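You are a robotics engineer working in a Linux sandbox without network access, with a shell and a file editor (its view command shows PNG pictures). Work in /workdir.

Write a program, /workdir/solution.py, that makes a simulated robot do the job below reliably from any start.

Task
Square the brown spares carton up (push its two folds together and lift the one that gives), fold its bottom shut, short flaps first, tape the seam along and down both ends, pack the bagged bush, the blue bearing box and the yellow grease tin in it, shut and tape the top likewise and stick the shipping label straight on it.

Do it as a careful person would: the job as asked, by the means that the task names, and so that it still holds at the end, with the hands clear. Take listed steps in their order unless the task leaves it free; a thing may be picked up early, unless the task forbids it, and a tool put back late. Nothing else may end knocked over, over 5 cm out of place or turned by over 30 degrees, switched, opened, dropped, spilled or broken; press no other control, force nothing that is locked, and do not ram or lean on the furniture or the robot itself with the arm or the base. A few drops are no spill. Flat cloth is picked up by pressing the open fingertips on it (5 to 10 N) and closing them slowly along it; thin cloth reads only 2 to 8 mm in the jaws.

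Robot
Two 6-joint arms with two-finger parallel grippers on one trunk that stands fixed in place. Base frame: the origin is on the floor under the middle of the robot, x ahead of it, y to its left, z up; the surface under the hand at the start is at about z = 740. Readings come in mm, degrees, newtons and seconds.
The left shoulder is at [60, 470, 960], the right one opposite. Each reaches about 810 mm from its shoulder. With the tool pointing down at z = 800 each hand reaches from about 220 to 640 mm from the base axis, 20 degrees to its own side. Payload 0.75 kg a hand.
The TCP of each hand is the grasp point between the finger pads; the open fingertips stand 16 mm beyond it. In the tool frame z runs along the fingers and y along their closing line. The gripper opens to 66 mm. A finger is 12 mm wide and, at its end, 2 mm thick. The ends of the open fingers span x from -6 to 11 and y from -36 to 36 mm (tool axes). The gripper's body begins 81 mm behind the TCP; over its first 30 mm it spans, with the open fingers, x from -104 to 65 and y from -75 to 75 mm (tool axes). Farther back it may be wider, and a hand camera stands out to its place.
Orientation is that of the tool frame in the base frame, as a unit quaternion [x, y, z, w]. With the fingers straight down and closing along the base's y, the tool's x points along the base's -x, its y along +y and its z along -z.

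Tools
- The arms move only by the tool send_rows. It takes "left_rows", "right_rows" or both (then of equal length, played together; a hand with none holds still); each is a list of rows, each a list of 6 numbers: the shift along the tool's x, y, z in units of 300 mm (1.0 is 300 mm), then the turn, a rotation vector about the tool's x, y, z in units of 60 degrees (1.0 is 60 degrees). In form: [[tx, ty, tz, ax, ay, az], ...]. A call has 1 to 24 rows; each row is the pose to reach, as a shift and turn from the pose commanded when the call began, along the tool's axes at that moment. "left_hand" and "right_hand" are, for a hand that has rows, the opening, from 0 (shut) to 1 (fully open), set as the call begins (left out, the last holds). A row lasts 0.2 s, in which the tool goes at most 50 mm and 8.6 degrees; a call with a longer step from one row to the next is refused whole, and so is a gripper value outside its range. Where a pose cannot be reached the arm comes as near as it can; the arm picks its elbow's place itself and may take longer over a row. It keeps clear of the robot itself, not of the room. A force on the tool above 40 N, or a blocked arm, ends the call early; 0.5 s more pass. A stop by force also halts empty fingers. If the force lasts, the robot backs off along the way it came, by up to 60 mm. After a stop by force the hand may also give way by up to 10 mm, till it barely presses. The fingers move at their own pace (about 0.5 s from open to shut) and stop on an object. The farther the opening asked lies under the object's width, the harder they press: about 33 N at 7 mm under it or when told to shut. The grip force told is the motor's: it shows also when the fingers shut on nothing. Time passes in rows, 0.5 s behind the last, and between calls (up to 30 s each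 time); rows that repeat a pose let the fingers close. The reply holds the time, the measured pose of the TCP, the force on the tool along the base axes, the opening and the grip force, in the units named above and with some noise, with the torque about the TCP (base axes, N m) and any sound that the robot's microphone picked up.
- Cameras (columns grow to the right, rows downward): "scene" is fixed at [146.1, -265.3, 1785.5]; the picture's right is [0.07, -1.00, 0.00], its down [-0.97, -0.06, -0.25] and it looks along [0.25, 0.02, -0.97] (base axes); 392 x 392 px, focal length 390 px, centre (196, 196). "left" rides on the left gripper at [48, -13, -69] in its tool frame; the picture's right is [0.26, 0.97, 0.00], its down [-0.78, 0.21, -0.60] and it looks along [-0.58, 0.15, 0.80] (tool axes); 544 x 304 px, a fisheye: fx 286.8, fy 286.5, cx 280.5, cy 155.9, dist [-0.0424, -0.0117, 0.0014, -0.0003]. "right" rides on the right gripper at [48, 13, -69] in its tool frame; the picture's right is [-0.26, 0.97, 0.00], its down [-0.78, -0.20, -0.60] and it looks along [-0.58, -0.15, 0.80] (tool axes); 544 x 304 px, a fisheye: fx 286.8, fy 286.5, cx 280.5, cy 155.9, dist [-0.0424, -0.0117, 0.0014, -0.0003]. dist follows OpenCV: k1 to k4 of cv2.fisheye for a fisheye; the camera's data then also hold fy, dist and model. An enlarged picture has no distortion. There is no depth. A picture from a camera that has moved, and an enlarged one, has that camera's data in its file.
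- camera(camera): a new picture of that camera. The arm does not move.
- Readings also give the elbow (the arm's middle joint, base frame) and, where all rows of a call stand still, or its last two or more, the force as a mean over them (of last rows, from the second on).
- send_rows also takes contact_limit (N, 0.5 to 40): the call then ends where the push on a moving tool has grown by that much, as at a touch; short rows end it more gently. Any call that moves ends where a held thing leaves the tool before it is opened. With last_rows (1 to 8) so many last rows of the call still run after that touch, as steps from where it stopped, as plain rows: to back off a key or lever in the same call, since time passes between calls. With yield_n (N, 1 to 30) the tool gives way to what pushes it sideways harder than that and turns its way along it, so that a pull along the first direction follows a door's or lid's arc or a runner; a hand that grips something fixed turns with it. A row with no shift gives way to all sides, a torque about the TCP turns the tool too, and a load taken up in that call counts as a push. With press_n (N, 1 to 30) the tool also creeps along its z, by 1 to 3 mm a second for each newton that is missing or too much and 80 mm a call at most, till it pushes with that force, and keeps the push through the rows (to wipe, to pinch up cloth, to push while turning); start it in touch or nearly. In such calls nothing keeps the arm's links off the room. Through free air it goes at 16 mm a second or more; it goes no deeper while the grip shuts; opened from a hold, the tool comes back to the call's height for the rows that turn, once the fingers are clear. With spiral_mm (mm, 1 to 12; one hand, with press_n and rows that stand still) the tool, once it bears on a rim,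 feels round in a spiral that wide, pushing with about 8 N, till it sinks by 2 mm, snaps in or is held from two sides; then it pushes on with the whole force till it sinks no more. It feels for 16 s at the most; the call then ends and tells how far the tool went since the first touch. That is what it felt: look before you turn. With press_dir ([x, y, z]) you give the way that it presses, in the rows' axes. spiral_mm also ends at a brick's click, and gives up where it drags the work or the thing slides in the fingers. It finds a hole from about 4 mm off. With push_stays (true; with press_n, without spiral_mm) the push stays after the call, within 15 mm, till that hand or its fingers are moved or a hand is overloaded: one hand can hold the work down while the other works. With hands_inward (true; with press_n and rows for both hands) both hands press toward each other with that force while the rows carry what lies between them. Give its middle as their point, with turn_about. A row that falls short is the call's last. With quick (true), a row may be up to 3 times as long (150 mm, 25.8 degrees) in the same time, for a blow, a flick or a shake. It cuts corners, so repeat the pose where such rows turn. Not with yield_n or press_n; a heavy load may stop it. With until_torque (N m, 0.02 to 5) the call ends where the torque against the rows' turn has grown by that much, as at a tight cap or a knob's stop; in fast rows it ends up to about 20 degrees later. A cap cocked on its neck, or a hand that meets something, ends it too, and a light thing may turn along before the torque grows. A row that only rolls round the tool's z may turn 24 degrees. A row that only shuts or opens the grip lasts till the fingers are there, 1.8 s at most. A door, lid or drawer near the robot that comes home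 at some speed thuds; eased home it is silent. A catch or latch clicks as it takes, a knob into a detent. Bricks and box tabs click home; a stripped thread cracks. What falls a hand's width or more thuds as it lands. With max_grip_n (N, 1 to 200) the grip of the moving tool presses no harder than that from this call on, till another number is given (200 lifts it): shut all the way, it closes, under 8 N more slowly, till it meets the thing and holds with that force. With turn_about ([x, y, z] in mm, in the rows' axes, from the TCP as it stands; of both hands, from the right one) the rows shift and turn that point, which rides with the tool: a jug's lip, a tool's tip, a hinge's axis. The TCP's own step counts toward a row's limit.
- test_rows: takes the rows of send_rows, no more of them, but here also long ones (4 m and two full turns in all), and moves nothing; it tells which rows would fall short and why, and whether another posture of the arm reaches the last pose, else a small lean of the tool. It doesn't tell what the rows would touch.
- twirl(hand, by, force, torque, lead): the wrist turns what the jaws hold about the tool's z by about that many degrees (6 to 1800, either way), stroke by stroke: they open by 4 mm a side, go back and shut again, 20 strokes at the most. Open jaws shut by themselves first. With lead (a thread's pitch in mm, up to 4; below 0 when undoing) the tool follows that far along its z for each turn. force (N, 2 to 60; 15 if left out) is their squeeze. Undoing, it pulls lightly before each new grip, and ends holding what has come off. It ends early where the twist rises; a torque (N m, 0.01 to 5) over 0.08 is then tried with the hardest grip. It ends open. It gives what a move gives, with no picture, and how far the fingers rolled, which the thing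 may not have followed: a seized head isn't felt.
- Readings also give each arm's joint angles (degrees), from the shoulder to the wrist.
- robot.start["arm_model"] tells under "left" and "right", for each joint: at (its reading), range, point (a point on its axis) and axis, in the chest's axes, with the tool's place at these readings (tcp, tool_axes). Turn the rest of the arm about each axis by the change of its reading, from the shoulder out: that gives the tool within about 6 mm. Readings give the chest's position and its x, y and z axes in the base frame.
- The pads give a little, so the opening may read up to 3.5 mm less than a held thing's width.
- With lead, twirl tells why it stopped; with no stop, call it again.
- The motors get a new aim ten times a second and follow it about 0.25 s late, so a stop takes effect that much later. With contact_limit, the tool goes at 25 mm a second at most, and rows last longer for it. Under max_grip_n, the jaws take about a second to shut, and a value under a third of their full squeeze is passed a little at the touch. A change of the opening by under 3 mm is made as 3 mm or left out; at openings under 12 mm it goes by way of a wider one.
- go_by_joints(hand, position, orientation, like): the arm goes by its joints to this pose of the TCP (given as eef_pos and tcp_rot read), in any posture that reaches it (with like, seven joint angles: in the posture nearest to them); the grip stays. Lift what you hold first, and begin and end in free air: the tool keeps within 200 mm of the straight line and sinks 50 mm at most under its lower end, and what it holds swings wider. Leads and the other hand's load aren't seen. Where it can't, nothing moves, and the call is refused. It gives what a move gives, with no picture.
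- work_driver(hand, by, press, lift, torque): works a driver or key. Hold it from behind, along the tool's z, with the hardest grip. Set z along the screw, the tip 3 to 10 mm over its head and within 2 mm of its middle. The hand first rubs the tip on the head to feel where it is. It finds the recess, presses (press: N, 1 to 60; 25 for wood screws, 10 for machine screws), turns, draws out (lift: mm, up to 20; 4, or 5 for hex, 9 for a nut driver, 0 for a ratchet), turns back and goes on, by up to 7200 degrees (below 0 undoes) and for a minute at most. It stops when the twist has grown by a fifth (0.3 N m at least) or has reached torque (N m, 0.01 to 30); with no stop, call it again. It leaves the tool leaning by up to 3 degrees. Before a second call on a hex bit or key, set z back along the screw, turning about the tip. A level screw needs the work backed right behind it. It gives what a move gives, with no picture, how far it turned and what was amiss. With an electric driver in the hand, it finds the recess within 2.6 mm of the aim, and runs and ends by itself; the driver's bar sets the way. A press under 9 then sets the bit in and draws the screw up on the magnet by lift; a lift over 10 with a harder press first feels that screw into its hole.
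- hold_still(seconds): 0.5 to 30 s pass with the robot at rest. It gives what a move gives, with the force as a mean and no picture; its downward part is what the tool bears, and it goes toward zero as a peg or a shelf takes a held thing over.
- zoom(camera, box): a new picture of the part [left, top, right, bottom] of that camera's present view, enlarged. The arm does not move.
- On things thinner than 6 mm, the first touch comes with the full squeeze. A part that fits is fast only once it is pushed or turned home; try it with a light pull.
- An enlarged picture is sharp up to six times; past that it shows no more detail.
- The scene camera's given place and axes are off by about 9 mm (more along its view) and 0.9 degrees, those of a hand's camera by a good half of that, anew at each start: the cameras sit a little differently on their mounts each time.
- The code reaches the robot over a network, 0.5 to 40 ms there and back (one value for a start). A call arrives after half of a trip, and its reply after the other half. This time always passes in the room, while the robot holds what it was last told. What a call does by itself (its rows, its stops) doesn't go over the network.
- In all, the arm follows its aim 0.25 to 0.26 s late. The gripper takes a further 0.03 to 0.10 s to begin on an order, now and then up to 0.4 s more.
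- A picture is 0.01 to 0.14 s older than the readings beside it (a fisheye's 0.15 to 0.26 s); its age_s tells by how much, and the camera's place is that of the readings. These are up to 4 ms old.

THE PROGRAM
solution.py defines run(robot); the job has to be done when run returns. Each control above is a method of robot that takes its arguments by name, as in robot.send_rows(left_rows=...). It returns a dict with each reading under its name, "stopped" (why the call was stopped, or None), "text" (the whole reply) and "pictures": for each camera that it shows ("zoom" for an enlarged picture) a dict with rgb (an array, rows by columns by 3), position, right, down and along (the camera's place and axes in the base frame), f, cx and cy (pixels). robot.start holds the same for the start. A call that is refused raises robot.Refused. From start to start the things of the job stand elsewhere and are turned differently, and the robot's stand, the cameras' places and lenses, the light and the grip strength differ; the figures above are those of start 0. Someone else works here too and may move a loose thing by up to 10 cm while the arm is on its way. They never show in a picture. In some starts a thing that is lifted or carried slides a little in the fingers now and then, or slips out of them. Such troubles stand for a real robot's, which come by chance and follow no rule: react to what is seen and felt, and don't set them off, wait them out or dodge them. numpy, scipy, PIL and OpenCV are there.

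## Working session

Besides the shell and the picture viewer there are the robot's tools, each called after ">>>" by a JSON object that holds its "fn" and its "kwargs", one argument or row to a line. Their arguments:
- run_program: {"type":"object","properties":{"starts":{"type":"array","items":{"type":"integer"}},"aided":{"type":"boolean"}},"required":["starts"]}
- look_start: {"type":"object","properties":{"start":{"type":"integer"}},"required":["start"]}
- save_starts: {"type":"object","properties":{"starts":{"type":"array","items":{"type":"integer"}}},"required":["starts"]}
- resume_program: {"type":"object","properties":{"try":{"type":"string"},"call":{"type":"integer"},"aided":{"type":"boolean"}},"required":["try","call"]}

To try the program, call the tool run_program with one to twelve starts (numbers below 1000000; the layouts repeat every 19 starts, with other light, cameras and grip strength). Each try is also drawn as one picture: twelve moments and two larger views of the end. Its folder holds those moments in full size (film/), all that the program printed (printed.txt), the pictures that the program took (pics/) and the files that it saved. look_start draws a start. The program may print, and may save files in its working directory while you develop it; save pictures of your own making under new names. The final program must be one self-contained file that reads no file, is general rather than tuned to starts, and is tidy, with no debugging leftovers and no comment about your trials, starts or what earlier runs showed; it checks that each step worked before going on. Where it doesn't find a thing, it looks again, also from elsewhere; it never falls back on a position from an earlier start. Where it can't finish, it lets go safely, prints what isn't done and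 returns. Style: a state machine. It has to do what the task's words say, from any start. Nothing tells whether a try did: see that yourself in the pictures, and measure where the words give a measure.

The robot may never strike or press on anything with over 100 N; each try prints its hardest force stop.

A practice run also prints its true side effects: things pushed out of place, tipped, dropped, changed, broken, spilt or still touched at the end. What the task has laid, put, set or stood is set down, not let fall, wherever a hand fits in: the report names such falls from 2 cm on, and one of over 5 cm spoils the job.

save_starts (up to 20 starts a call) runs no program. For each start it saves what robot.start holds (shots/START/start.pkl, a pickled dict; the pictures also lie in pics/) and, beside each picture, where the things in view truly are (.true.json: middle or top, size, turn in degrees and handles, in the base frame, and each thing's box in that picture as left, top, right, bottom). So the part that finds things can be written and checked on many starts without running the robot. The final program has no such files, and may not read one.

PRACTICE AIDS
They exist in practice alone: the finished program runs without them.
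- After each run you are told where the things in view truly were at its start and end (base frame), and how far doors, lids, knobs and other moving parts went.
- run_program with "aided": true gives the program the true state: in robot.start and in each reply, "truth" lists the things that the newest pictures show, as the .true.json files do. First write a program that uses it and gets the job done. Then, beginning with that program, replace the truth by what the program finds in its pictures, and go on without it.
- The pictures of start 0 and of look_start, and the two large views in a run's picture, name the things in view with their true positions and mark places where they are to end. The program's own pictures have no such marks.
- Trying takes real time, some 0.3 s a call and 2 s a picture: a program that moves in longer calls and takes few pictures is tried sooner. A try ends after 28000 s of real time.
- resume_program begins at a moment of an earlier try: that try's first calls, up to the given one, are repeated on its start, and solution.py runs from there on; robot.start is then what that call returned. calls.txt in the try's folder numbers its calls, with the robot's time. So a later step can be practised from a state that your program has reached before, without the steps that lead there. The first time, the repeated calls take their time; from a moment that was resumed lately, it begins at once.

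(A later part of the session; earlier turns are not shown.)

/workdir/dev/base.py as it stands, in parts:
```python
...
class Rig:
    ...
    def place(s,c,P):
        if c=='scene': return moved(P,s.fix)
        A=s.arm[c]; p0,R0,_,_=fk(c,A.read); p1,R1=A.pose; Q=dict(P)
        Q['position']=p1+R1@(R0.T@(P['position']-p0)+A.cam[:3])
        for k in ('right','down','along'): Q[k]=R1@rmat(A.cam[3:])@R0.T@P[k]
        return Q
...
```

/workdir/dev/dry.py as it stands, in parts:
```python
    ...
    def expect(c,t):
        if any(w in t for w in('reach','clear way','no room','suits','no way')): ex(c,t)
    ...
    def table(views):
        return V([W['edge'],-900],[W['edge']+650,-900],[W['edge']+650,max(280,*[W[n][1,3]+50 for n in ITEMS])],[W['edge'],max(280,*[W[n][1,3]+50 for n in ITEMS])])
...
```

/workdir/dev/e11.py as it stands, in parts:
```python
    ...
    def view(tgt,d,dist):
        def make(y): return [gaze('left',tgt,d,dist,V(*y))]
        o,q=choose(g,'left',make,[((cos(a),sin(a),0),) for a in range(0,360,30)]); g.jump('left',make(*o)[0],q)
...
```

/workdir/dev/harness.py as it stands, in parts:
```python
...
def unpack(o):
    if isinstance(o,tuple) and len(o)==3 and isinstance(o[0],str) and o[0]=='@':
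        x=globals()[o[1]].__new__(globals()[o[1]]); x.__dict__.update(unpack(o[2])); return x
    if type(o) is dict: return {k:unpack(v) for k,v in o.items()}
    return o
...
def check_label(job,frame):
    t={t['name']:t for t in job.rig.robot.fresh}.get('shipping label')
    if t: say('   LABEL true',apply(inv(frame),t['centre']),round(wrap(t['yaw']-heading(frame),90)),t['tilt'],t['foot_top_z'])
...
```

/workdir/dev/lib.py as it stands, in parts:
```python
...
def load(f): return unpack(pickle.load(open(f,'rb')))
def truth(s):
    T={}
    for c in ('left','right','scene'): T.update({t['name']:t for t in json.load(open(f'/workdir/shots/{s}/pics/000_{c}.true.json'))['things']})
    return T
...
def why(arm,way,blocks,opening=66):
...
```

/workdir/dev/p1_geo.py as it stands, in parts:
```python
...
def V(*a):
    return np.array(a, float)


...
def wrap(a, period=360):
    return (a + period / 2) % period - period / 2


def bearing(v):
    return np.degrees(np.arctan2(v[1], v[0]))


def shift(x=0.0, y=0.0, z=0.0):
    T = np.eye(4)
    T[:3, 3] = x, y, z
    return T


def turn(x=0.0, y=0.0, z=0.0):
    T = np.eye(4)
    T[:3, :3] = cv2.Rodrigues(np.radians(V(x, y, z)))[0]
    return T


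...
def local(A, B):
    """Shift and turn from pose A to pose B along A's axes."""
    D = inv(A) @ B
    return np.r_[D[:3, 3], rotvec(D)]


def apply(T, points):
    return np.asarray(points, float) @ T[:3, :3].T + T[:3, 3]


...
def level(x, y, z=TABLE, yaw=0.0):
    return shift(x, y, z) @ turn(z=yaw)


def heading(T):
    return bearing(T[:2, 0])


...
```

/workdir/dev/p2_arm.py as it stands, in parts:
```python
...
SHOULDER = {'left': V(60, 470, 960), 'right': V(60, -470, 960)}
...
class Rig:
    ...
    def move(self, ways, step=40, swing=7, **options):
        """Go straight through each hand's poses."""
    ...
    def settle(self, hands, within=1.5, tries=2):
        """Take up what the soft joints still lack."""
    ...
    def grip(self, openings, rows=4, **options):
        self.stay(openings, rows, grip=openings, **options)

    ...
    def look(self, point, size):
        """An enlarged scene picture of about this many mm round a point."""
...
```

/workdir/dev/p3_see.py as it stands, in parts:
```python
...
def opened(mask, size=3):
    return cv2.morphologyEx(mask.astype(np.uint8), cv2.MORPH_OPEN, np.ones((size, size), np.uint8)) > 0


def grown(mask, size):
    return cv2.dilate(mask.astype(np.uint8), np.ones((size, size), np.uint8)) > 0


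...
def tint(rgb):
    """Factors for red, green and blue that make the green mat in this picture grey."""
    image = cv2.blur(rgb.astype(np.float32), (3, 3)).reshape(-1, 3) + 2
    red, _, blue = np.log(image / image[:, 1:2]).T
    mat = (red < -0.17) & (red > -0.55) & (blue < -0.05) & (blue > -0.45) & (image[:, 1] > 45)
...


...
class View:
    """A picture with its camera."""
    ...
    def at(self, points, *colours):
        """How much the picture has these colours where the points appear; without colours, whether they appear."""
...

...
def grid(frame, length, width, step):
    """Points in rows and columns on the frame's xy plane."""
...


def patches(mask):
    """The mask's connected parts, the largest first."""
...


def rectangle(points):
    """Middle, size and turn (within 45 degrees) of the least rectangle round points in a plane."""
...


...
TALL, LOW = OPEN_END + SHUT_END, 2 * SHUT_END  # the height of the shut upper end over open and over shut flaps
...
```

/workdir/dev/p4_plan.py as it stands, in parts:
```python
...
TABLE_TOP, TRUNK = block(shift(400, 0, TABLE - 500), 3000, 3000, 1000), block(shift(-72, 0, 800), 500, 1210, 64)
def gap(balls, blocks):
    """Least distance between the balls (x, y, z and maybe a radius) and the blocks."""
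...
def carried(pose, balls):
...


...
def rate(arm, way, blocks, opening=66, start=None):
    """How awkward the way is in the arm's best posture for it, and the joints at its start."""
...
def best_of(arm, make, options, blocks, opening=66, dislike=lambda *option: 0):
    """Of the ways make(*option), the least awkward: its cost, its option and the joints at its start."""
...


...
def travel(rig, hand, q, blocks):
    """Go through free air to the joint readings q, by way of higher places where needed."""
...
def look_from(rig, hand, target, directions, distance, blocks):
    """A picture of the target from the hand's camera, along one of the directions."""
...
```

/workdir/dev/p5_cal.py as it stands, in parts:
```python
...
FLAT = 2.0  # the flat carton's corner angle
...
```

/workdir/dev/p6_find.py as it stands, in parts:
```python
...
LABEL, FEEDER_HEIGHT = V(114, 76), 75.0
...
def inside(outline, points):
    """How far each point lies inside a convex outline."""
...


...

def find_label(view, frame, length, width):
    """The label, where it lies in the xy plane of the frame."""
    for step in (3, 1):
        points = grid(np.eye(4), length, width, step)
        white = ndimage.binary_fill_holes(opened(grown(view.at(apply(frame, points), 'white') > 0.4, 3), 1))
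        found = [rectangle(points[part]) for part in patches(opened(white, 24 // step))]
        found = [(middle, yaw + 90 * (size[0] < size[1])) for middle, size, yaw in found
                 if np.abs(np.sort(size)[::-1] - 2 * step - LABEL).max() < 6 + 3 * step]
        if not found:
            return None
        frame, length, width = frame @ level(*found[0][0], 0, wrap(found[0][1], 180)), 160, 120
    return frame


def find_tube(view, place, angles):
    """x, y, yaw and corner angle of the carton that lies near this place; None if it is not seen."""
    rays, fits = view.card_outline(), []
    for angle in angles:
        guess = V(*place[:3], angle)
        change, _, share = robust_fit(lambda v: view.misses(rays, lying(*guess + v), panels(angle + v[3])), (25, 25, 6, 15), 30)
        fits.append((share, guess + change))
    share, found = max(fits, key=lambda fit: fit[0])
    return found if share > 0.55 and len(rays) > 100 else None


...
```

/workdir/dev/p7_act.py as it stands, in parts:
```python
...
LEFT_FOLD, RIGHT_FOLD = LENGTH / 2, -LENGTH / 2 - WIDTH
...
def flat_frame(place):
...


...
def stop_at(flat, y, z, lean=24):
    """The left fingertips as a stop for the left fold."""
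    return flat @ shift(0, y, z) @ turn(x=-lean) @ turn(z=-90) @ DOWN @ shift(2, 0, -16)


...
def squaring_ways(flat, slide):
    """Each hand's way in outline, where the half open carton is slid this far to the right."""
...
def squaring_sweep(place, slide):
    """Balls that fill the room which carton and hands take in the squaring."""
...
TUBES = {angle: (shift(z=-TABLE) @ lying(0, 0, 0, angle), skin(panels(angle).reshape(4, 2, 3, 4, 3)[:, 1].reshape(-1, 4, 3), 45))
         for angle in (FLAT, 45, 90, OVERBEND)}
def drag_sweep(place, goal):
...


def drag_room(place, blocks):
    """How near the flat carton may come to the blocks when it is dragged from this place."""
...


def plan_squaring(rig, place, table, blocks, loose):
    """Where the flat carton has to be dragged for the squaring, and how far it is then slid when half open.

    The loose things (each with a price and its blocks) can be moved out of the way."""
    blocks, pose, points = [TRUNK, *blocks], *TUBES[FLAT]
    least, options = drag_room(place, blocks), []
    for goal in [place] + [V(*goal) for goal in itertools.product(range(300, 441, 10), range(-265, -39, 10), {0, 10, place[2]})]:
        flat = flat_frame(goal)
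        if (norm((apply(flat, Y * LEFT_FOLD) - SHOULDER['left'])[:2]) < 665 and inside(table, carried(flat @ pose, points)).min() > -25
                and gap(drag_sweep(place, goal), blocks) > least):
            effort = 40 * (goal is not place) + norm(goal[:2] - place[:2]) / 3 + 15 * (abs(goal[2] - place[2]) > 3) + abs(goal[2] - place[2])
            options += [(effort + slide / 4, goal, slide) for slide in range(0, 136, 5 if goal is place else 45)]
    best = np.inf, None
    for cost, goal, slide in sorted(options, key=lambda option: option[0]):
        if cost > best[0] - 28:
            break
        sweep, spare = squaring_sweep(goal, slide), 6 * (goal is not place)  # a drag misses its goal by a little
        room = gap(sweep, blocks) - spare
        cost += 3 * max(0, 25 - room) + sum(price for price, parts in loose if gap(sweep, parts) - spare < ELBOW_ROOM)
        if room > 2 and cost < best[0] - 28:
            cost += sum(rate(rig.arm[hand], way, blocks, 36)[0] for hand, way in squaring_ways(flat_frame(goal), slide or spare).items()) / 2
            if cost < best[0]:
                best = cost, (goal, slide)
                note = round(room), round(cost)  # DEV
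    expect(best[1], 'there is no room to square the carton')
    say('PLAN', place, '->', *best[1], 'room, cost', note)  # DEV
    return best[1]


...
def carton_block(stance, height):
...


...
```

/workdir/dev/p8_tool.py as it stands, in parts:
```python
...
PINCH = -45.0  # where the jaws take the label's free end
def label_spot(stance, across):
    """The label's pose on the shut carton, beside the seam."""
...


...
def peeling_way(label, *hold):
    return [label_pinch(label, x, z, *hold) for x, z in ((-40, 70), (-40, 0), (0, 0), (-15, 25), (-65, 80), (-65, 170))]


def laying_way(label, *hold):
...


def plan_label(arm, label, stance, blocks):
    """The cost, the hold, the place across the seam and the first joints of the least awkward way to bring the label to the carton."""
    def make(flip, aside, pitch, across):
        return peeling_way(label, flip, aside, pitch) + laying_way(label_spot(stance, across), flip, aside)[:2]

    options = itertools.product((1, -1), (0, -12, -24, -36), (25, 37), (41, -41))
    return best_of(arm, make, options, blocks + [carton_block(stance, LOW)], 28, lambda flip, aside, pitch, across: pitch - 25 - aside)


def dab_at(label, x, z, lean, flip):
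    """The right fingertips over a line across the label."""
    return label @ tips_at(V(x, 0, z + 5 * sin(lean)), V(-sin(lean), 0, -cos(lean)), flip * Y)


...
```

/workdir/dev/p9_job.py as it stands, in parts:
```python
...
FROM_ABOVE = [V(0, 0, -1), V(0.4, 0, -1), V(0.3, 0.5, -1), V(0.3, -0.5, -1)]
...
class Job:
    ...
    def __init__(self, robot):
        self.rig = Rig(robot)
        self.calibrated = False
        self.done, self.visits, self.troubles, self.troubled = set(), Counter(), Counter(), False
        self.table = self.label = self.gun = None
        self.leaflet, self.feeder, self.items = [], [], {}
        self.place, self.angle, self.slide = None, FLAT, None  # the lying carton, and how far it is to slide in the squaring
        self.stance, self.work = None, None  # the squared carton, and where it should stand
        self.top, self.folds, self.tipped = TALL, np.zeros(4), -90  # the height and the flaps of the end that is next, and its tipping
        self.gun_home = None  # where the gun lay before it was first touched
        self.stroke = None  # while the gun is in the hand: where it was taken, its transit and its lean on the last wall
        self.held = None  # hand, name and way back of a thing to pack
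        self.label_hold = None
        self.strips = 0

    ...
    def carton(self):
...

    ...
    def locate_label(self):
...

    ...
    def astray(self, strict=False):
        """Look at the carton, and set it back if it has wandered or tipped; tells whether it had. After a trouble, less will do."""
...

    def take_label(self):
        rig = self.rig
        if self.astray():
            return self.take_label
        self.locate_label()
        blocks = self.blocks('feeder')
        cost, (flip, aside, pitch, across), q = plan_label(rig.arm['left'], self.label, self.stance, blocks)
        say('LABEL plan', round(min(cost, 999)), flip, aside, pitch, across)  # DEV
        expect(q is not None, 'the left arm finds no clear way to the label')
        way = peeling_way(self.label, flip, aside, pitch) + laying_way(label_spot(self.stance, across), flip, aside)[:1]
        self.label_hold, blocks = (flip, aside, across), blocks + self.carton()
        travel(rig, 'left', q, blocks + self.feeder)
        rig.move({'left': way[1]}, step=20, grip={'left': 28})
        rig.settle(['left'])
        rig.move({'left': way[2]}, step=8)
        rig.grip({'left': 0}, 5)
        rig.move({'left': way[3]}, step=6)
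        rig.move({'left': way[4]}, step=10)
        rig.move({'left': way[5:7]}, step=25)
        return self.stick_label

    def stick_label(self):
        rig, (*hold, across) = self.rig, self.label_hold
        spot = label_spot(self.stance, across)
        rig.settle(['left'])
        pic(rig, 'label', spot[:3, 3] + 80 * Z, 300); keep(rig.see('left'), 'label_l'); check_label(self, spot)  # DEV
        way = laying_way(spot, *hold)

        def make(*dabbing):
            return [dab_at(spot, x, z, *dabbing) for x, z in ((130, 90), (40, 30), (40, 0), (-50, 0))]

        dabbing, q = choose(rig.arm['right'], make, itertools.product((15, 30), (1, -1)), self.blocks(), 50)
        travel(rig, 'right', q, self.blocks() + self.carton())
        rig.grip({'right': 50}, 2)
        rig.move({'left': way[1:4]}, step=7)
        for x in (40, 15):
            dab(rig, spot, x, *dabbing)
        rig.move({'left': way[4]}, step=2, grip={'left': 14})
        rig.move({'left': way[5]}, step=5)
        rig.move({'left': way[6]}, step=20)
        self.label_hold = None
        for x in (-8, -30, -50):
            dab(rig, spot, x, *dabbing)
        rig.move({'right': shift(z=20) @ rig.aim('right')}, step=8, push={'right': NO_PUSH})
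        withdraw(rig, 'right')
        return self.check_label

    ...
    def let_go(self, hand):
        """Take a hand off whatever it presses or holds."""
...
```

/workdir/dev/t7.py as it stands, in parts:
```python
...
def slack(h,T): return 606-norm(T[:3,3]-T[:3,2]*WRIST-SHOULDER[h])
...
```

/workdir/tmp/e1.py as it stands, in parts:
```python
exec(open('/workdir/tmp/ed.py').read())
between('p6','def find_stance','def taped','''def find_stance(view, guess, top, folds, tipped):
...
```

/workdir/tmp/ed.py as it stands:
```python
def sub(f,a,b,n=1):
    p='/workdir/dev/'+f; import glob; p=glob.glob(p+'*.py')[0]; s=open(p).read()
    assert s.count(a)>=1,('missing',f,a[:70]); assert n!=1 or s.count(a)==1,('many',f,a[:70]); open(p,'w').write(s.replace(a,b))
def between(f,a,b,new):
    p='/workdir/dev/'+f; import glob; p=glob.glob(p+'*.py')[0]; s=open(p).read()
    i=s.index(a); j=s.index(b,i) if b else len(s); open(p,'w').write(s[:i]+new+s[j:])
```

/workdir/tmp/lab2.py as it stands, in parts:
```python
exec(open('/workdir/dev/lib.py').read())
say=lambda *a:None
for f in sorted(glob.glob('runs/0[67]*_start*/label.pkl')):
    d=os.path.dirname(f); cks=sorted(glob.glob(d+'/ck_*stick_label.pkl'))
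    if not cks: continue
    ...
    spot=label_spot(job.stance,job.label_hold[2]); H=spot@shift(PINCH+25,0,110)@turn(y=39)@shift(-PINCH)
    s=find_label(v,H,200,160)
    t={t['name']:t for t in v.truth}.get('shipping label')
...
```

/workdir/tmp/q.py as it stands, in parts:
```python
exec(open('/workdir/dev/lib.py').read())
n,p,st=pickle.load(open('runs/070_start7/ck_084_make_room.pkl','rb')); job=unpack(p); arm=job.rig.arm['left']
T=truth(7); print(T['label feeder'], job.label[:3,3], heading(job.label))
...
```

View /workdir/tmp/a.png

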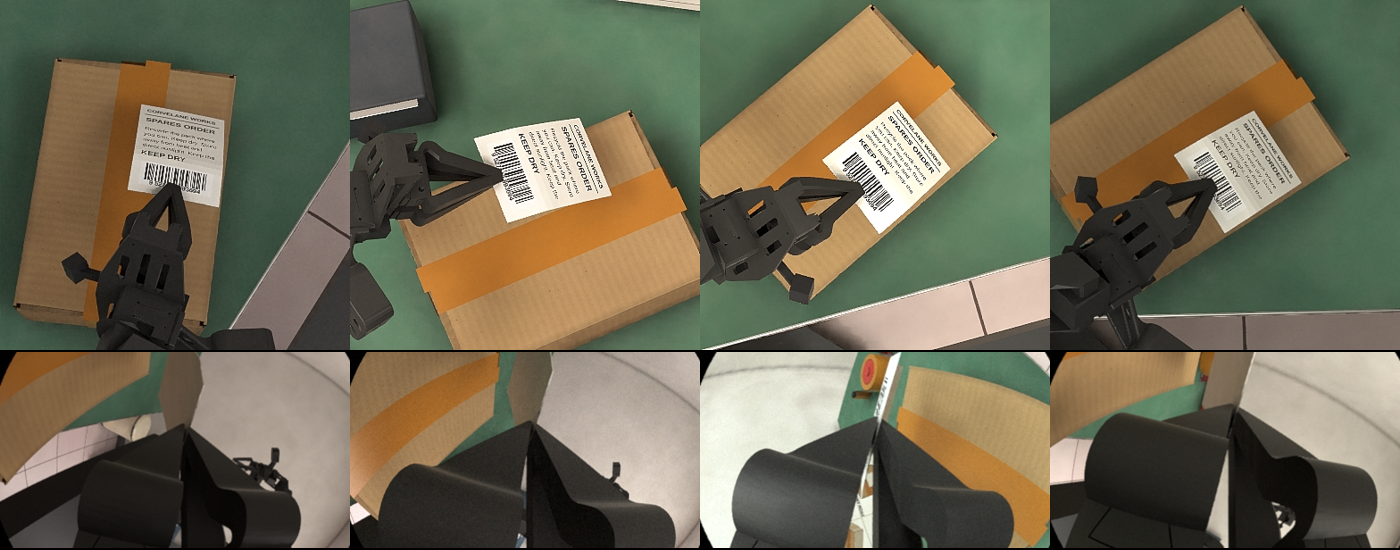

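```bash
cd /workdir && sed -n 13,20p dev/p3_see.py; sed -n 127,137p dev/p3_see.py; cat > tmp/lab3.py <<'EOF'
exec(open('/workdir/dev/lib.py').read())
say=lambda *a:None
ims=[]
for d in ['069_start14','070_start0','070_start7','073_start4']:
    d='runs/'+d; v=load(d+'/label.pkl'); job=unpack(pickle.load(open(sorted(glob.glob(d+'/ck_*stick_label.pkl'))[-1],'rb'))[1])
    spot=label_spot(job.stance,job.label_hold[2]); H=spot@shift(PINCH+25,0,110)@turn(y=39)@shift(-PINCH)
    row=[]
    for step in (3,1):
        points=grid(np.eye(4),200,160,step); w=v.at(apply(H,points),'white')>0.4
        a=ndimage.binary_fill_holes(opened(grown(w,3),1)); b=opened(a,24//step)
        print(d,step,[(rectangle(points[p])) for p in patches(b)])
        row.append(cv2.resize((w*80+a*80+b*90).astype(np.uint8),(160,200),interpolation=cv2.INTER_NEAREST))
    ims.append(np.hstack(row))
cv2.imwrite('tmp/a.png',np.hstack(ims))
EOF
python3 tmp/lab3.py
```

```text
def opened(mask, size=3):
    return cv2.morphologyEx(mask.astype(np.uint8), cv2.MORPH_OPEN, np.ones((size, size), np.uint8)) > 0


def grown(mask, size):
    return cv2.dilate(mask.astype(np.uint8), np.ones((size, size), np.uint8)) > 0


def patches(mask):
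    """The mask's connected parts, the largest first."""
    labels, count = ndimage.label(mask)
    return [labels == i + 1 for i in np.argsort(-np.bincount(labels.ravel())[1:])[:8]]


def rectangle(points):
    """Middle, size and turn (within 45 degrees) of the least rectangle round points in a plane."""
    middle, size, yaw = cv2.minAreaRect(points[:, :2].astype(np.float32))
    return V(*middle), V(*size)[::1 if abs(wrap(yaw, 180)) <= 45 else -1], wrap(yaw, 90)

runs/069_start14 3 [(array([11. ,  2.5]), array([132.,  81.]), 0.0)]
runs/069_start14 1 [(array([8., 0.]), array([130.,  80.]), 0.0)]
runs/070_start0 3 [(array([8. , 2.5]), array([126.,  87.]), 0.0)]
runs/070_start0 1 [(array([6. , 1.5]), array([126.,  85.]), 0.0)]
runs/070_start7 3 [(array([3.5, 2.5]), array([129.,  81.]), 0.0)]
runs/070_start7 1 [(array([1.5, 0. ]), array([127.,  80.]), 0.0)]
runs/073_start4 3 [(array([ 0.5, -0.5]), array([123.,  81.]), 0.0)]
runs/073_start4 1 [(array([-1., -2.]), array([122.,  78.]), 0.0)]
```

View /workdir/tmp/a.png

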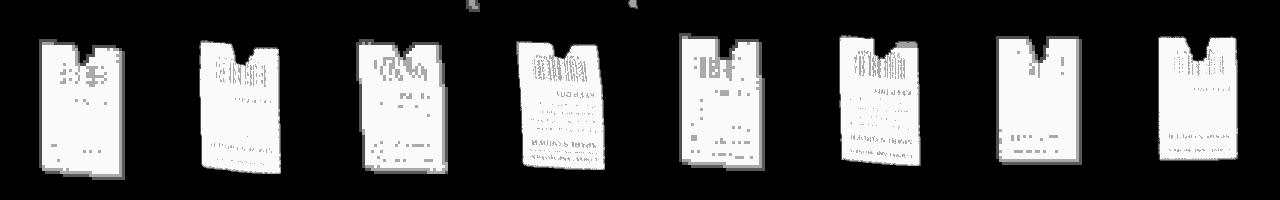

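```bash
cd /workdir && cat > tmp/e2.py <<'EOF'
exec(open('/workdir/tmp/ed.py').read())
between('p6','def find_label','def find_tube','''def find_label(view, frame, length, width, slack=6):
    """The label, where it lies in the xy plane of the frame; its size may seem off by the slack."""
    for step in (3, 1):
        points = grid(np.eye(4), length, width, step)
        white = ndimage.binary_fill_holes(grown(view.at(apply(frame, points), 'white') > 0.4, 3))
        parts = [part for part in patches(opened(white, 24 // step))
                 if np.abs(np.sort(rectangle(points[part])[1])[::-1] - 2 * step - LABEL).max() < slack + 3 * step]
        if not parts:
            return None
        middle, size, yaw = rectangle(points[parts[0]])
        if step == 1:  # the line between its long edges tells its turn best
            spine = V(*(row[on][[0, -1]].mean(0) for row, on in zip(points, parts[0]) if on.any()))[18:-18]
            middle[1], yaw = spine[:, 1].mean(), bearing([1, np.polyfit(spine[:, 0], spine[:, 1], 1)[0]])
        frame, length, width = frame @ level(*middle, 0, wrap(yaw + 90 * (size[0] < size[1]), 180)), 170, 120
    return frame


''')
sub('p8','''for x, z in ((-40, 70), (-40, 0), (0, 0),''','''for x, z in ((-32, 70), (-32, 0), (0, 0),''')
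sub('p8','''    options = itertools.product((1, -1), (0, -12, -24, -36), (25, 37), (41, -41))
    return best_of(arm, make, options, blocks + [carton_block(stance, LOW)], 28, lambda flip, aside, pitch, across: pitch - 25 - aside)
''','''    options = itertools.product((1, -1), (0, -12, -24, -36), (25, 37, 49), (41, -41))
    return best_of(arm, make, options, blocks + [carton_block(stance, LOW)], 28, lambda flip, aside, pitch, across: (pitch - 25) ** 2 / 8 - aside)


def hanging_label(spot):
    """The label's pose in the jaws, at the start of its laying."""
    return spot @ shift(PINCH + 25, 0, 110) @ turn(y=39) @ shift(-PINCH)
''')
between('p9','    def take_label','        def make(*dabbing)','''    def take_label(self):
        rig = self.rig
        if self.astray():
            return self.take_label
        self.locate_label()
        blocks = self.blocks() + self.carton()
        with suppress(Trouble):
            seen = find_label(look_from(rig, 'left', self.label[:3, 3], FROM_ABOVE, 230, blocks), self.label, 200, 160)
            check_label(self, self.label); seen is None or check_label(self, seen)  # DEV
            self.label = self.label if seen is None else seen
        cost, (flip, aside, pitch, across), q = plan_label(rig.arm['left'], self.label, self.stance, self.blocks('feeder'))
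        say('LABEL plan', round(min(cost, 999)), flip, aside, pitch, across)  # DEV
        expect(q is not None, 'the left arm finds no clear way to the label')
        self.label_hold = flip, aside, across
        travel(rig, 'left', q, blocks)
        peel_label(rig, peeling_way(self.label, flip, aside, pitch))
        rig.move({'left': laying_way(label_spot(self.stance, across), flip, aside)[0]}, step=25)
        return self.stick_label

    def stick_label(self):
        """See how the label hangs in the jaws; the left hand lays it on, the right one presses it down."""
        rig, (*hold, across) = self.rig, self.label_hold
        spot = label_spot(self.stance, across)
        rig.settle(['left'])
        hanging = hanging_label(spot)
        seen = find_label(rig.look(hanging[:3, 3], 300), hanging, 220, 180, 18)
        check_label(self, hanging); say('   hangs', seen is not None and local(hanging, seen))  # DEV
        if seen is None and find_label(rig.look(self.label[:3, 3], 260), self.label, 200, 160) is not None:
            print('stick_label: the label is still on its feeder')
            self.let_go('left')
            return self.take_label
        _, y, _, _, _, yaw = np.zeros(6) if seen is None else local(hanging, seen)
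        way = laying_way(spot @ inv(level(0, y, 0, yaw)), *hold)

''')
sub('p9',"        self.label_hold = None\n        for x in (-8","        for x in (-8")
sub('p8','''def dab_at(''','''def peel_label(rig, way):
    rig.move({'left': way[1]}, step=20, grip={'left': 28})
    rig.settle(['left'])
    rig.move({'left': way[2]}, step=8)
    with suppress(Trouble):  # a label that shifts between the shutting jaws counts as a lost load
        rig.grip({'left': 0}, 5)
    rig.move({'left': way[3]}, step=6, grip={'left': 0})
    rig.move({'left': way[4]}, step=10)
    rig.move({'left': way[5]}, step=25)


def dab_at(''')
EOF
python3 tmp/e2.py; sed -i 's/s=find_label(v,H,200,160)/s=find_label(v,H,220,180,18)/' tmp/lab2.py; python3 tmp/lab2.py; cat > tmp/lab4.py <<'EOF'
exec(open('/workdir/dev/lib.py').read())
say=lambda *a:None
for s in range(19):
    st=pickle.load(open(f'shots/{s}/start.pkl','rb')); v=View(st['pictures']['scene'],tint(st['pictures']['scene']['rgb'])); t=truth(s).get('shipping label')
    f=find_label(v,level(500,0,815),600,900)
    print(s,None if f is None else ((f[:2,3]-t['centre'][:2]).round(),round(wrap(heading(f)-t['yaw'],90),1)),end=' | ')
EOF
python3 tmp/lab4.py
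```

```text
069_start14 (1, -12, -42) seen [8.  0.1 1. ] true [-0.5  2.2  3.9] -3 39 END LABEL true [-42.   -4.8  -3. ] -1 0 [845.0, 848.0]
070_start0 (1, -12, 42) seen [6.5 1.8 3.3] true [ 2.9 -0.4  5.3] -2 38 END LABEL true [39.3 -6.  -4. ] -1 0 [844.0, 845.0]
070_start5 (1, 0, -42) seen [-2.5 -3.4 -0.2] true [-2.3 -6.1 -2.7] 1 39 END LABEL true [-46.4  -0.4  -4. ] 1 0 [845.0, 846.0]
070_start7 (-1, -12, -42) seen [ 1.5 -0.2  0.8] true [-5.9  0.2 -0.5] -2 39 END LABEL true [-42.4  -0.   -4. ] -2 0 [845.0, 846.0]
073_start4 (1, 0, -42) seen [-1.  -2.   0.2] true [-6.7 -0.  -2.4] 1 39 END LABEL true [-39.    1.6  -4. ] 1 0 [845.0, 846.0]
073_start6 (1, 0, -42) seen [2.5 1.5 1. ] true [-3.   2.3  1.8] 0 39 END LABEL true [-36.8  -4.7  -4. ] 0 0 [845.0, 846.0]
073_start9 (1, 0, -42) seen [-0.8  2.4  1.7] true [ 4.3 -1.9 -1.2] 1 39 END LABEL true [-45.4  -6.4  -4. ] 1 0 [845.0, 846.0]
0 (array([-2., -4.]), np.float64(0.2)) | 1 (array([-1.,  6.]), np.float64(-3.6)) | 2 None | 3 (array([-6.,  3.]), np.float64(-23.6)) | 4 (array([24.,  7.]), np.float64(-0.2)) | 5 (array([-4., -1.]), np.float64(-0.8)) | 6 (array([-14., -14.]), np.float64(-0.2)) | 7 (array([14., -6.]), np.float64(0.1)) | 8 (array([-16., -14.]), np.float64(4.2)) | 9 (array([-18.,  -3.]), np.float64(7.6)) | 10 (array([-15.,   3.]), np.float64(-0.0)) | 11 (array([20., -5.]), np.float64(-0.5)) | 12 (array([-7.,  0.]), np.float64(-0.9)) | 13 (array([34., 13.]), np.float64(-0.2)) | 14 (array([14.,  9.]), np.float64(-0.4)) | 15 (array([-13.,  -8.]), np.float64(-0.5)) | 16 (array([ 5., -4.]), np.float64(0.3)) | 17 (array([ -3., -20.]), np.float64(-1.2)) | 18 (array([ 2., -6.]), np.float64(15.8)) | 
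```

```bash
cd /workdir && ls runs/073_start10/ck* runs/073_start12/ck* | xargs -n1 basename | tr '\n' ' '; grep -h "PLAN\|STANCE plan\|CHOSE drag\|TROUBLE" runs/073_start10/log.txt | cut -c1-120 | head -20; cat > tmp/sq.py <<'EOF'
exec(open('/workdir/dev/lib.py').read())
say=lambda *a:None
job=unpack(pickle.load(open(sys.argv[1],'rb'))[1]); rig=job.rig
blocks=[TRUNK,*job.leaflet,*job.feeder]; pose,points=TUBES[FLAT]
print('place',job.place,'label',job.label[:2,3],heading(job.label),'table x',job.table[:,0].min(),'least',drag_room(job.place,blocks))
def detail(goal,slide):
    sweep=squaring_sweep(goal,slide)
    flat=flat_frame(goal)
    return 'gaps',[round(gap(sweep,[b])) for b in blocks],'drag',round(gap(drag_sweep(job.place,goal),blocks)),'reach',round(norm((apply(flat, Y * LEFT_FOLD) - SHOULDER['left'])[:2])),'tab',round(inside(job.table, carried(flat @ pose, points)).min()),[(round(min(999,rate(rig.arm[h],w,blocks,36)[0])),why(rig.arm[h],w,blocks,36).split('|')[0]) for h,w in squaring_ways(flat,slide).items()]
for g in eval(sys.argv[2]): print(g,*detail(V(*g[:3]),g[3]))
EOF
python3 tmp/sq.py $(ls runs/073_start10/ck*make_room.pkl | tail -1) "[(400,-215,0,0),(400,-215,1,0),(400,-215,1,10),(400,-205,1,0),(390,-205,1,0),(390,-215,1,0),(380,-215,1,0),(400,-195,1,0),(400,-195,1,20)]"
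```

```text
ck_000_survey.pkl ck_009_calibrate.pkl ck_059_survey.pkl ck_078_make_room.pkl ck_093_make_room.pkl ck_109_make_room.pkl ck_123_make_room.pkl ck_136_make_room.pkl ck_149_make_room.pkl ck_162_make_room.pkl ck_176_make_room.pkl ck_189_make_room.pkl ck_202_make_room.pkl ck_215_make_room.pkl ck_228_make_room.pkl ck_241_make_room.pkl ck_254_make_room.pkl ck_267_make_room.pkl ck_280_make_room.pkl ck_000_survey.pkl ck_009_calibrate.pkl ck_057_survey.pkl ck_073_make_room.pkl ck_076_make_room.pkl ck_078_make_room.pkl ck_080_make_room.pkl STANCE plan [ 400. -180.] 32 99
PLAN [ 468.4 -248.9   -0.7] -> [ 400. -215.    0.] 0 room, cost (12, 181)
TROUBLE make_room the jaws missed the bagged bush | expect:113 < grasp_item:1754 < carry:1939 < set_aside:1952 < make_ro
STANCE plan [ 400. -180.] 32 99
PLAN [ 468.4 -248.9   -0.7] -> [ 400. -215.    0.] 0 room, cost (12, 181)
STANCE plan [ 400. -180.] 32 99
PLAN [ 468.5 -248.9   -0.7] -> [ 400. -215.    0.] 0 room, cost (12, 169)
CHOSE drag [ 400. -215.    0.] (14, (0, -85.0, 0, 0, 1))
STANCE plan [ 400. -180.] 32 99
PLAN [ 401.4 -216.6    1.3] -> [ 400. -215.    0.] 0 room, cost (12, 145)
CHOSE drag [ 400. -215.    0.] (15, (0, -85.0, 0, 0, 1))
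STANCE plan [ 400. -180.] 32 99
PLAN [ 400.3 -216.9    1.3] -> [ 400. -215.    0.] 0 room, cost (12, 145)
CHOSE drag [ 400. -215.    0.] (15, (0, -85.0, 0, 0, 1))
STANCE plan [ 400. -180.] 32 99
PLAN [ 399.  -217.4    1.4] -> [ 400. -215.    0.] 0 room, cost (12, 145)
CHOSE drag [ 400. -215.    0.] (15, (0, -85.0, 0, 0, 1))
STANCE plan [ 400. -180.] 32 99
PLAN [ 399.  -217.3    1.4] -> [ 400. -215.    0.] 0 room, cost (12, 145)
CHOSE drag [ 400. -215.    0.] (15, (0, -85.0, 0, 0, 1))
place [ 399.7 -215.1    1.2] label [602.9 -26.1] -0.7957229614257811 table x 286.0 least 10
(400, -215, 0, 0) gaps [86, 212, 33, 18] drag 35 reach 659 tab -24 [(98, 'room 11(b0@9/14) jolt 21@8 marg 7(q2@4) q5 33 q3 44 '), (27, 'room 37(b0@5/21) jolt 10@10 marg 35(q2@20) q5 32 q3 79 ')]
(400, -215, 1, 0) gaps [85, 210, 34, 20] drag 36 reach 658 tab -26 [(99, 'room 11(b0@9/14) jolt 22@8 marg 7(q2@4) q5 32 q3 45 '), (27, 'room 37(b0@5/21) jolt 10@10 marg 35(q2@20) q5 33 q3 80 ')]
(400, -215, 1, 10) gaps [86, 210, 34, 20] drag 36 reach 658 tab -26 [(99, 'room 11(b0@9/14) jolt 22@8 marg 7(q2@4) q5 32 q3 45 '), (27, 'room 37(b0@5/21) jolt 10@10 marg 37(q2@20) q5 33 q3 82 ')]
(400, -205, 1, 0) gaps [85, 210, 34, 20] drag 34 reach 650 tab -26 [(97, 'room 11(b0@9/14) jolt 22@8 marg 10(q2@4) q5 32 q3 50 '), (27, 'room 37(b0@5/21) jolt 10@10 marg 34(q2@20) q5 33 q3 77 ')]
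(390, -205, 1, 0) gaps [75, 220, 44, 29] drag 38 reach 645 tab -36 [(97, 'room 11(b0@9/14) jolt 23@8 marg 11(q2@4) q5 31 q3 54 '), (27, 'room 37(b0@5/21) jolt 10@10 marg 35(q2@20) q5 32 q3 79 ')]
(390, -215, 1, 0) gaps [75, 220, 44, 29] drag 39 reach 653 tab -36 [(99, 'room 11(b0@9/14) jolt 23@8 marg 9(q2@4) q5 31 q3 49 '), (28, 'room 37(b0@5/21) jolt 10@10 marg 36(q2@20) q5 32 q3 82 ')]
(380, -215, 1, 0) gaps [65, 230, 54, 38] drag 41 reach 648 tab -46 [(100, 'room 11(b0@9/14) jolt 24@8 marg 11(q2@4) q5 30 q3 52 '), (28, 'room 37(b0@5/21) jolt 11@10 marg 38(q2@20) q5 31 q3 84 ')]
(400, -195, 1, 0) gaps [85, 210, 34, 19] drag 34 reach 641 tab -26 [(95, 'room 11(b0@9/14) jolt 22@8 marg 12(q2@4) q5 32 q3 55 '), (26, 'room 37(b0@5/21) jolt 10@10 marg 32(q2@20) q5 33 q3 75 ')]
(400, -195, 1, 20) gaps [86, 210, 34, 20] drag 34 reach 641 tab -26 [(95, 'room 11(b0@9/14) jolt 22@8 marg 12(q2@4) q5 32 q3 55 '), (27, 'room 37(b0@5/21) jolt 10@10 marg 35(q2@20) q5 33 q3 79 ')]
```

```bash
cd /workdir && python3 tmp/sq.py runs/073_start12/ck_073_make_room.pkl "[(320,-255,0,40),(320,-265,0,40),(320,-275,0,25),(330,-265,0,40),(310,-265,0,40),(320,-245,0,45),(320,-255,5,40),(320,-255,10,40),(320,-255,-5,40),(330,-255,-10,40),(340,-265,-10,40),(320,-285,0,0)]"; python3 - <<'EOF'
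exec(open('/workdir/dev/lib.py').read())
job=unpack(pickle.load(open('runs/073_start12/ck_073_make_room.pkl','rb'))[1])
print([ (inv(f)[:3,3].round(),h) for f,h in job.leaflet+job.feeder]); print(truth(12)['carton leaflet']); print([ (k,v['centre'],v.get('size')) for k,v in truth(12).items() if 'feed' in k or 'label' in k])
EOF
```

```text
place [ 275.1 -239.4    0.8] label [378.4  24. ] 14.620875358581541 table x 134.0 least 9.667085560574833
(320, -255, 0, 40) gaps [9, 50, 17, 2] drag 15 reach 659 tab 2 [(999, 'room -7(b5@11/14) jolt 26@8 marg 4(q2@7) q5 25 q3 45 '), (33, 'room 37(b0@5/22) jolt 13@11 marg 40(q3@6) q5 25 q3 109 ')]
(320, -265, 0, 40) gaps [9, 50, 23, 10] drag 15 reach 668 tab 3 [(999, 'room -2(b5@12/14) jolt 24@8 marg 1(q2@7) q5 25 q3 39 '), (34, 'room 37(b0@5/22) jolt 13@11 marg 41(q3@7) q5 25 q3 111 ')]
(320, -275, 0, 25) gaps [9, 50, 21, 11] drag 15 reach 677 tab 4 [(999, 'room -5(b5@11/14) jolt 25@8 marg 0(q2@4) q5 25 q3 33 '), (34, 'room 37(b0@5/21) jolt 13@10 marg 41(q3@7) q5 26 q3 110 ')]
(330, -265, 0, 40) gaps [19, 40, 14, 7] drag 15 reach 672 tab 13 [(999, 'room -7(b5@11/14) jolt 23@8 marg -1(q2@7) q5 26 q3 35 '), (33, 'room 37(b0@5/22) jolt 13@11 marg 43(q3@7) q5 26 q3 109 ')]
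(310, -265, 0, 40) gaps [-1, 60, 30, 16] drag 15 reach 664 tab -7 [(999, 'room 5(b5@12/14) jolt 26@8 marg 3(q2@7) q5 24 q3 42 '), (35, 'room 37(b0@5/22) jolt 13@11 marg 39(q3@7) q5 24 q3 113 ')]
(320, -245, 0, 45) gaps [9, 50, 12, -5] drag 15 reach 649 tab 1 [(999, 'room -8(b5@11/14) jolt 26@8 marg 5(q2@7) q5 25 q3 48 '), (34, 'room 37(b0@5/22) jolt 13@11 marg 40(q3@6) q5 25 q3 108 ')]
(320, -255, 5, 40) gaps [-3, 37, 15, 16] drag 15 reach 655 tab -7 [(139, 'room 10(b4@10/14) jolt 33@8 marg 6(q2@7) q5 19 q3 50 '), (32, 'room 37(b0@5/22) jolt 12@11 marg 45(q3@7) q5 28 q3 110 ')]
(320, -255, 10, 40) gaps [-15, 15, 13, 29] drag 15 reach 652 tab -14 [(162, 'room 11(b0@9/14) jolt 42@8 marg 8(q2@7) q5 13 q3 52 '), (31, 'room 37(b0@5/22) jolt 12@11 marg 48(q2@5) q5 31 q3 111 ')]
(320, -255, -5, 40) gaps [-9, 40, 3, -1] drag 15 reach 663 tab 6 [(999, 'room -14(b5@11/14) jolt 21@8 marg 1(q2@7) q5 31 q3 38 '), (40, 'room 37(b0@5/22) jolt 14@11 marg 35(q3@6) q5 22 q3 108 ')]
(330, -255, -10, 40) gaps [-16, 21, -14, 8] drag 15 reach 673 tab -8 [(999, 'room -24(b4@11/14) jolt 21@7 marg -10(q2@7) q5 40 q3 17 '), (44, 'room 28(b1@5/22) jolt 14@11 marg 32(q3@6) q5 20 q3 106 ')]
(340, -265, -10, 40) gaps [-6, 12, -2, 20] drag 13 reach 686 tab 3 [(999, 'reach@0'), (41, 'room 37(b1@5/22) jolt 14@11 marg 34(q3@6) q5 22 q3 106 ')]
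(320, -285, 0, 0) gaps [9, 50, 8, 3] drag 15 reach 686 tab 4 [(999, 'room -9(b5@11/14) jolt 27@8 marg -6(q2@4) q5 24 q3 19 '), (34, 'room 37(b0@5/21) jolt 13@10 marg 42(q3@7) q5 26 q3 107 ')]
[(array([ 610., -418.,  858.]), array([ 50., 290., 150.])), (array([404.,  31., 778.]), array([59. , 60. , 37.5])), (array([378.,  24., 815.]), array([57., 38.,  2.]))]
{'name': 'carton leaflet', 'centre': [620.0, -392.0, 873.0], 'size': [420.0, 193.0, 265.0], 'yaw': -91.0, 'tilt': 0, 'foot_top_z': [740.0, 1005.0], 'box': [67, 0, 231, 150]}
[('shipping label', [378.0, 24.0, 815.0], [76.0, 114.0, 0.0]), ('label feeder', [403.0, 31.0, 777.0], [120.0, 118.0, 75.0])]
```

```bash
cd /workdir && cat > tmp/e3.py <<'EOF'
exec(open('/workdir/tmp/ed.py').read())
sub('p7','''    """The left fingertips as a stop for the left fold."""
    return flat @ shift(0, y, z) @''','''    """The left fingertips as a stop for the left fold; the lower the hand leans, the more it keeps away from the label's feeder."""
    return flat @ shift(0.85 * (24 - lean), y, z) @''')
sub('p7','''    for goal in [place] + [V(*goal) for goal in itertools.product(range(300, 441, 10), range(-265, -39, 10), {0, 10, place[2]})]:
        flat = flat_frame(goal)
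        if (norm((apply(flat, Y * LEFT_FOLD) - SHOULDER['left'])[:2]) < 665 and inside(table, carried(flat @ pose, points)).min() > -25
                and gap(drag_sweep(place, goal), blocks) > least):''','''    yaws = {place[2]} | {yaw for yaw in (0, 10) if abs(yaw - place[2]) > 3}
    for goal in [place] + [V(*goal) for goal in itertools.product(range(300, 441, 10), range(-265, -39, 10), yaws)]:
        flat, grace = flat_frame(goal), 10 * (goal is place)
        if (norm((apply(flat, Y * LEFT_FOLD) - SHOULDER['left'])[:2]) < 665 + grace and gap(drag_sweep(place, goal), blocks) > least
                and inside(table, carried(flat @ pose, points)).min() > -25 - grace):''')
EOF
python3 tmp/e3.py; python3 tmp/sq.py runs/073_start12/ck_073_make_room.pkl "[(320,-255,0.8,40),(320,-255,0.8,55),(320,-255,0.8,70),(320,-255,2,55),(325,-255,0.8,60),(320,-245,0.8,70),(320,-245,0.8,85),(325,-235,0.8,90),(330,-235,0.8,100),(325,-215,0.8,110)]" | cut -c1-135
```

```text
place [ 275.1 -239.4    0.8] label [378.4  24. ] 14.620875358581541 table x 134.0 least 9.667085560574833
(320, -255, 0.8, 40) gaps [7, 51, 19, 3] drag 15 reach 658 tab 1 [(155, 'room 3(b5@5/14) jolt 30@8 marg 6(q2@7) q5 21 q3 47 '), (33, 'r
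(320, -255, 0.8, 55) gaps [7, 51, 24, 3] drag 15 reach 658 tab 1 [(999, 'room 3(b5@5/14) jolt 28@8 marg 1(q2@7) q5 22 q3 39 '), (33, 'r
(320, -255, 0.8, 70) gaps [7, 51, 24, 3] drag 15 reach 658 tab 1 [(999, 'room 3(b5@5/14) jolt 24@8 marg -6(q2@7) q5 22 q3 25 '), (33, '
(320, -255, 2, 55) gaps [4, 49, 28, 7] drag 15 reach 657 tab -1 [(999, 'room 7(b5@5/14) jolt 29@8 marg 2(q2@7) q5 20 q3 40 '), (33, 'ro
(325, -255, 0.8, 60) gaps [12, 46, 19, 0] drag 15 reach 660 tab 6 [(999, 'room 0(b5@5/14) jolt 26@8 marg -2(q2@7) q5 23 q3 33 '), (33, 
(320, -245, 0.8, 70) gaps [7, 51, 21, -3] drag 15 reach 649 tab 0 [(999, 'room -3(b5@5/14) jolt 27@8 marg -1(q2@7) q5 22 q3 35 '), (33,
(320, -245, 0.8, 85) gaps [7, 51, 21, -3] drag 15 reach 649 tab 0 [(999, 'reach@8/15 '), (33, 'room 37(b0@5/23) jolt 13@12 marg 40(q3@6
(325, -235, 0.8, 90) gaps [12, 46, 13, -10] drag 15 reach 642 tab 4 [(999, 'room -10(b5@5/15) jolt 24@9 marg -8(q2@8) q5 23 q3 21 '), (
(330, -235, 0.8, 100) gaps [18, 41, 9, -15] drag 15 reach 644 tab 9 [(999, 'reach@8/15 '), (32, 'room 37(b0@5/23) jolt 12@12 marg 42(q3
(325, -215, 0.8, 110) gaps [13, 46, -5, -15] drag 15 reach 623 tab 3 [(999, 'room -15(b5@5/16) jolt 24@10 marg -8(q2@9) q5 23 q3 20 '),
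```

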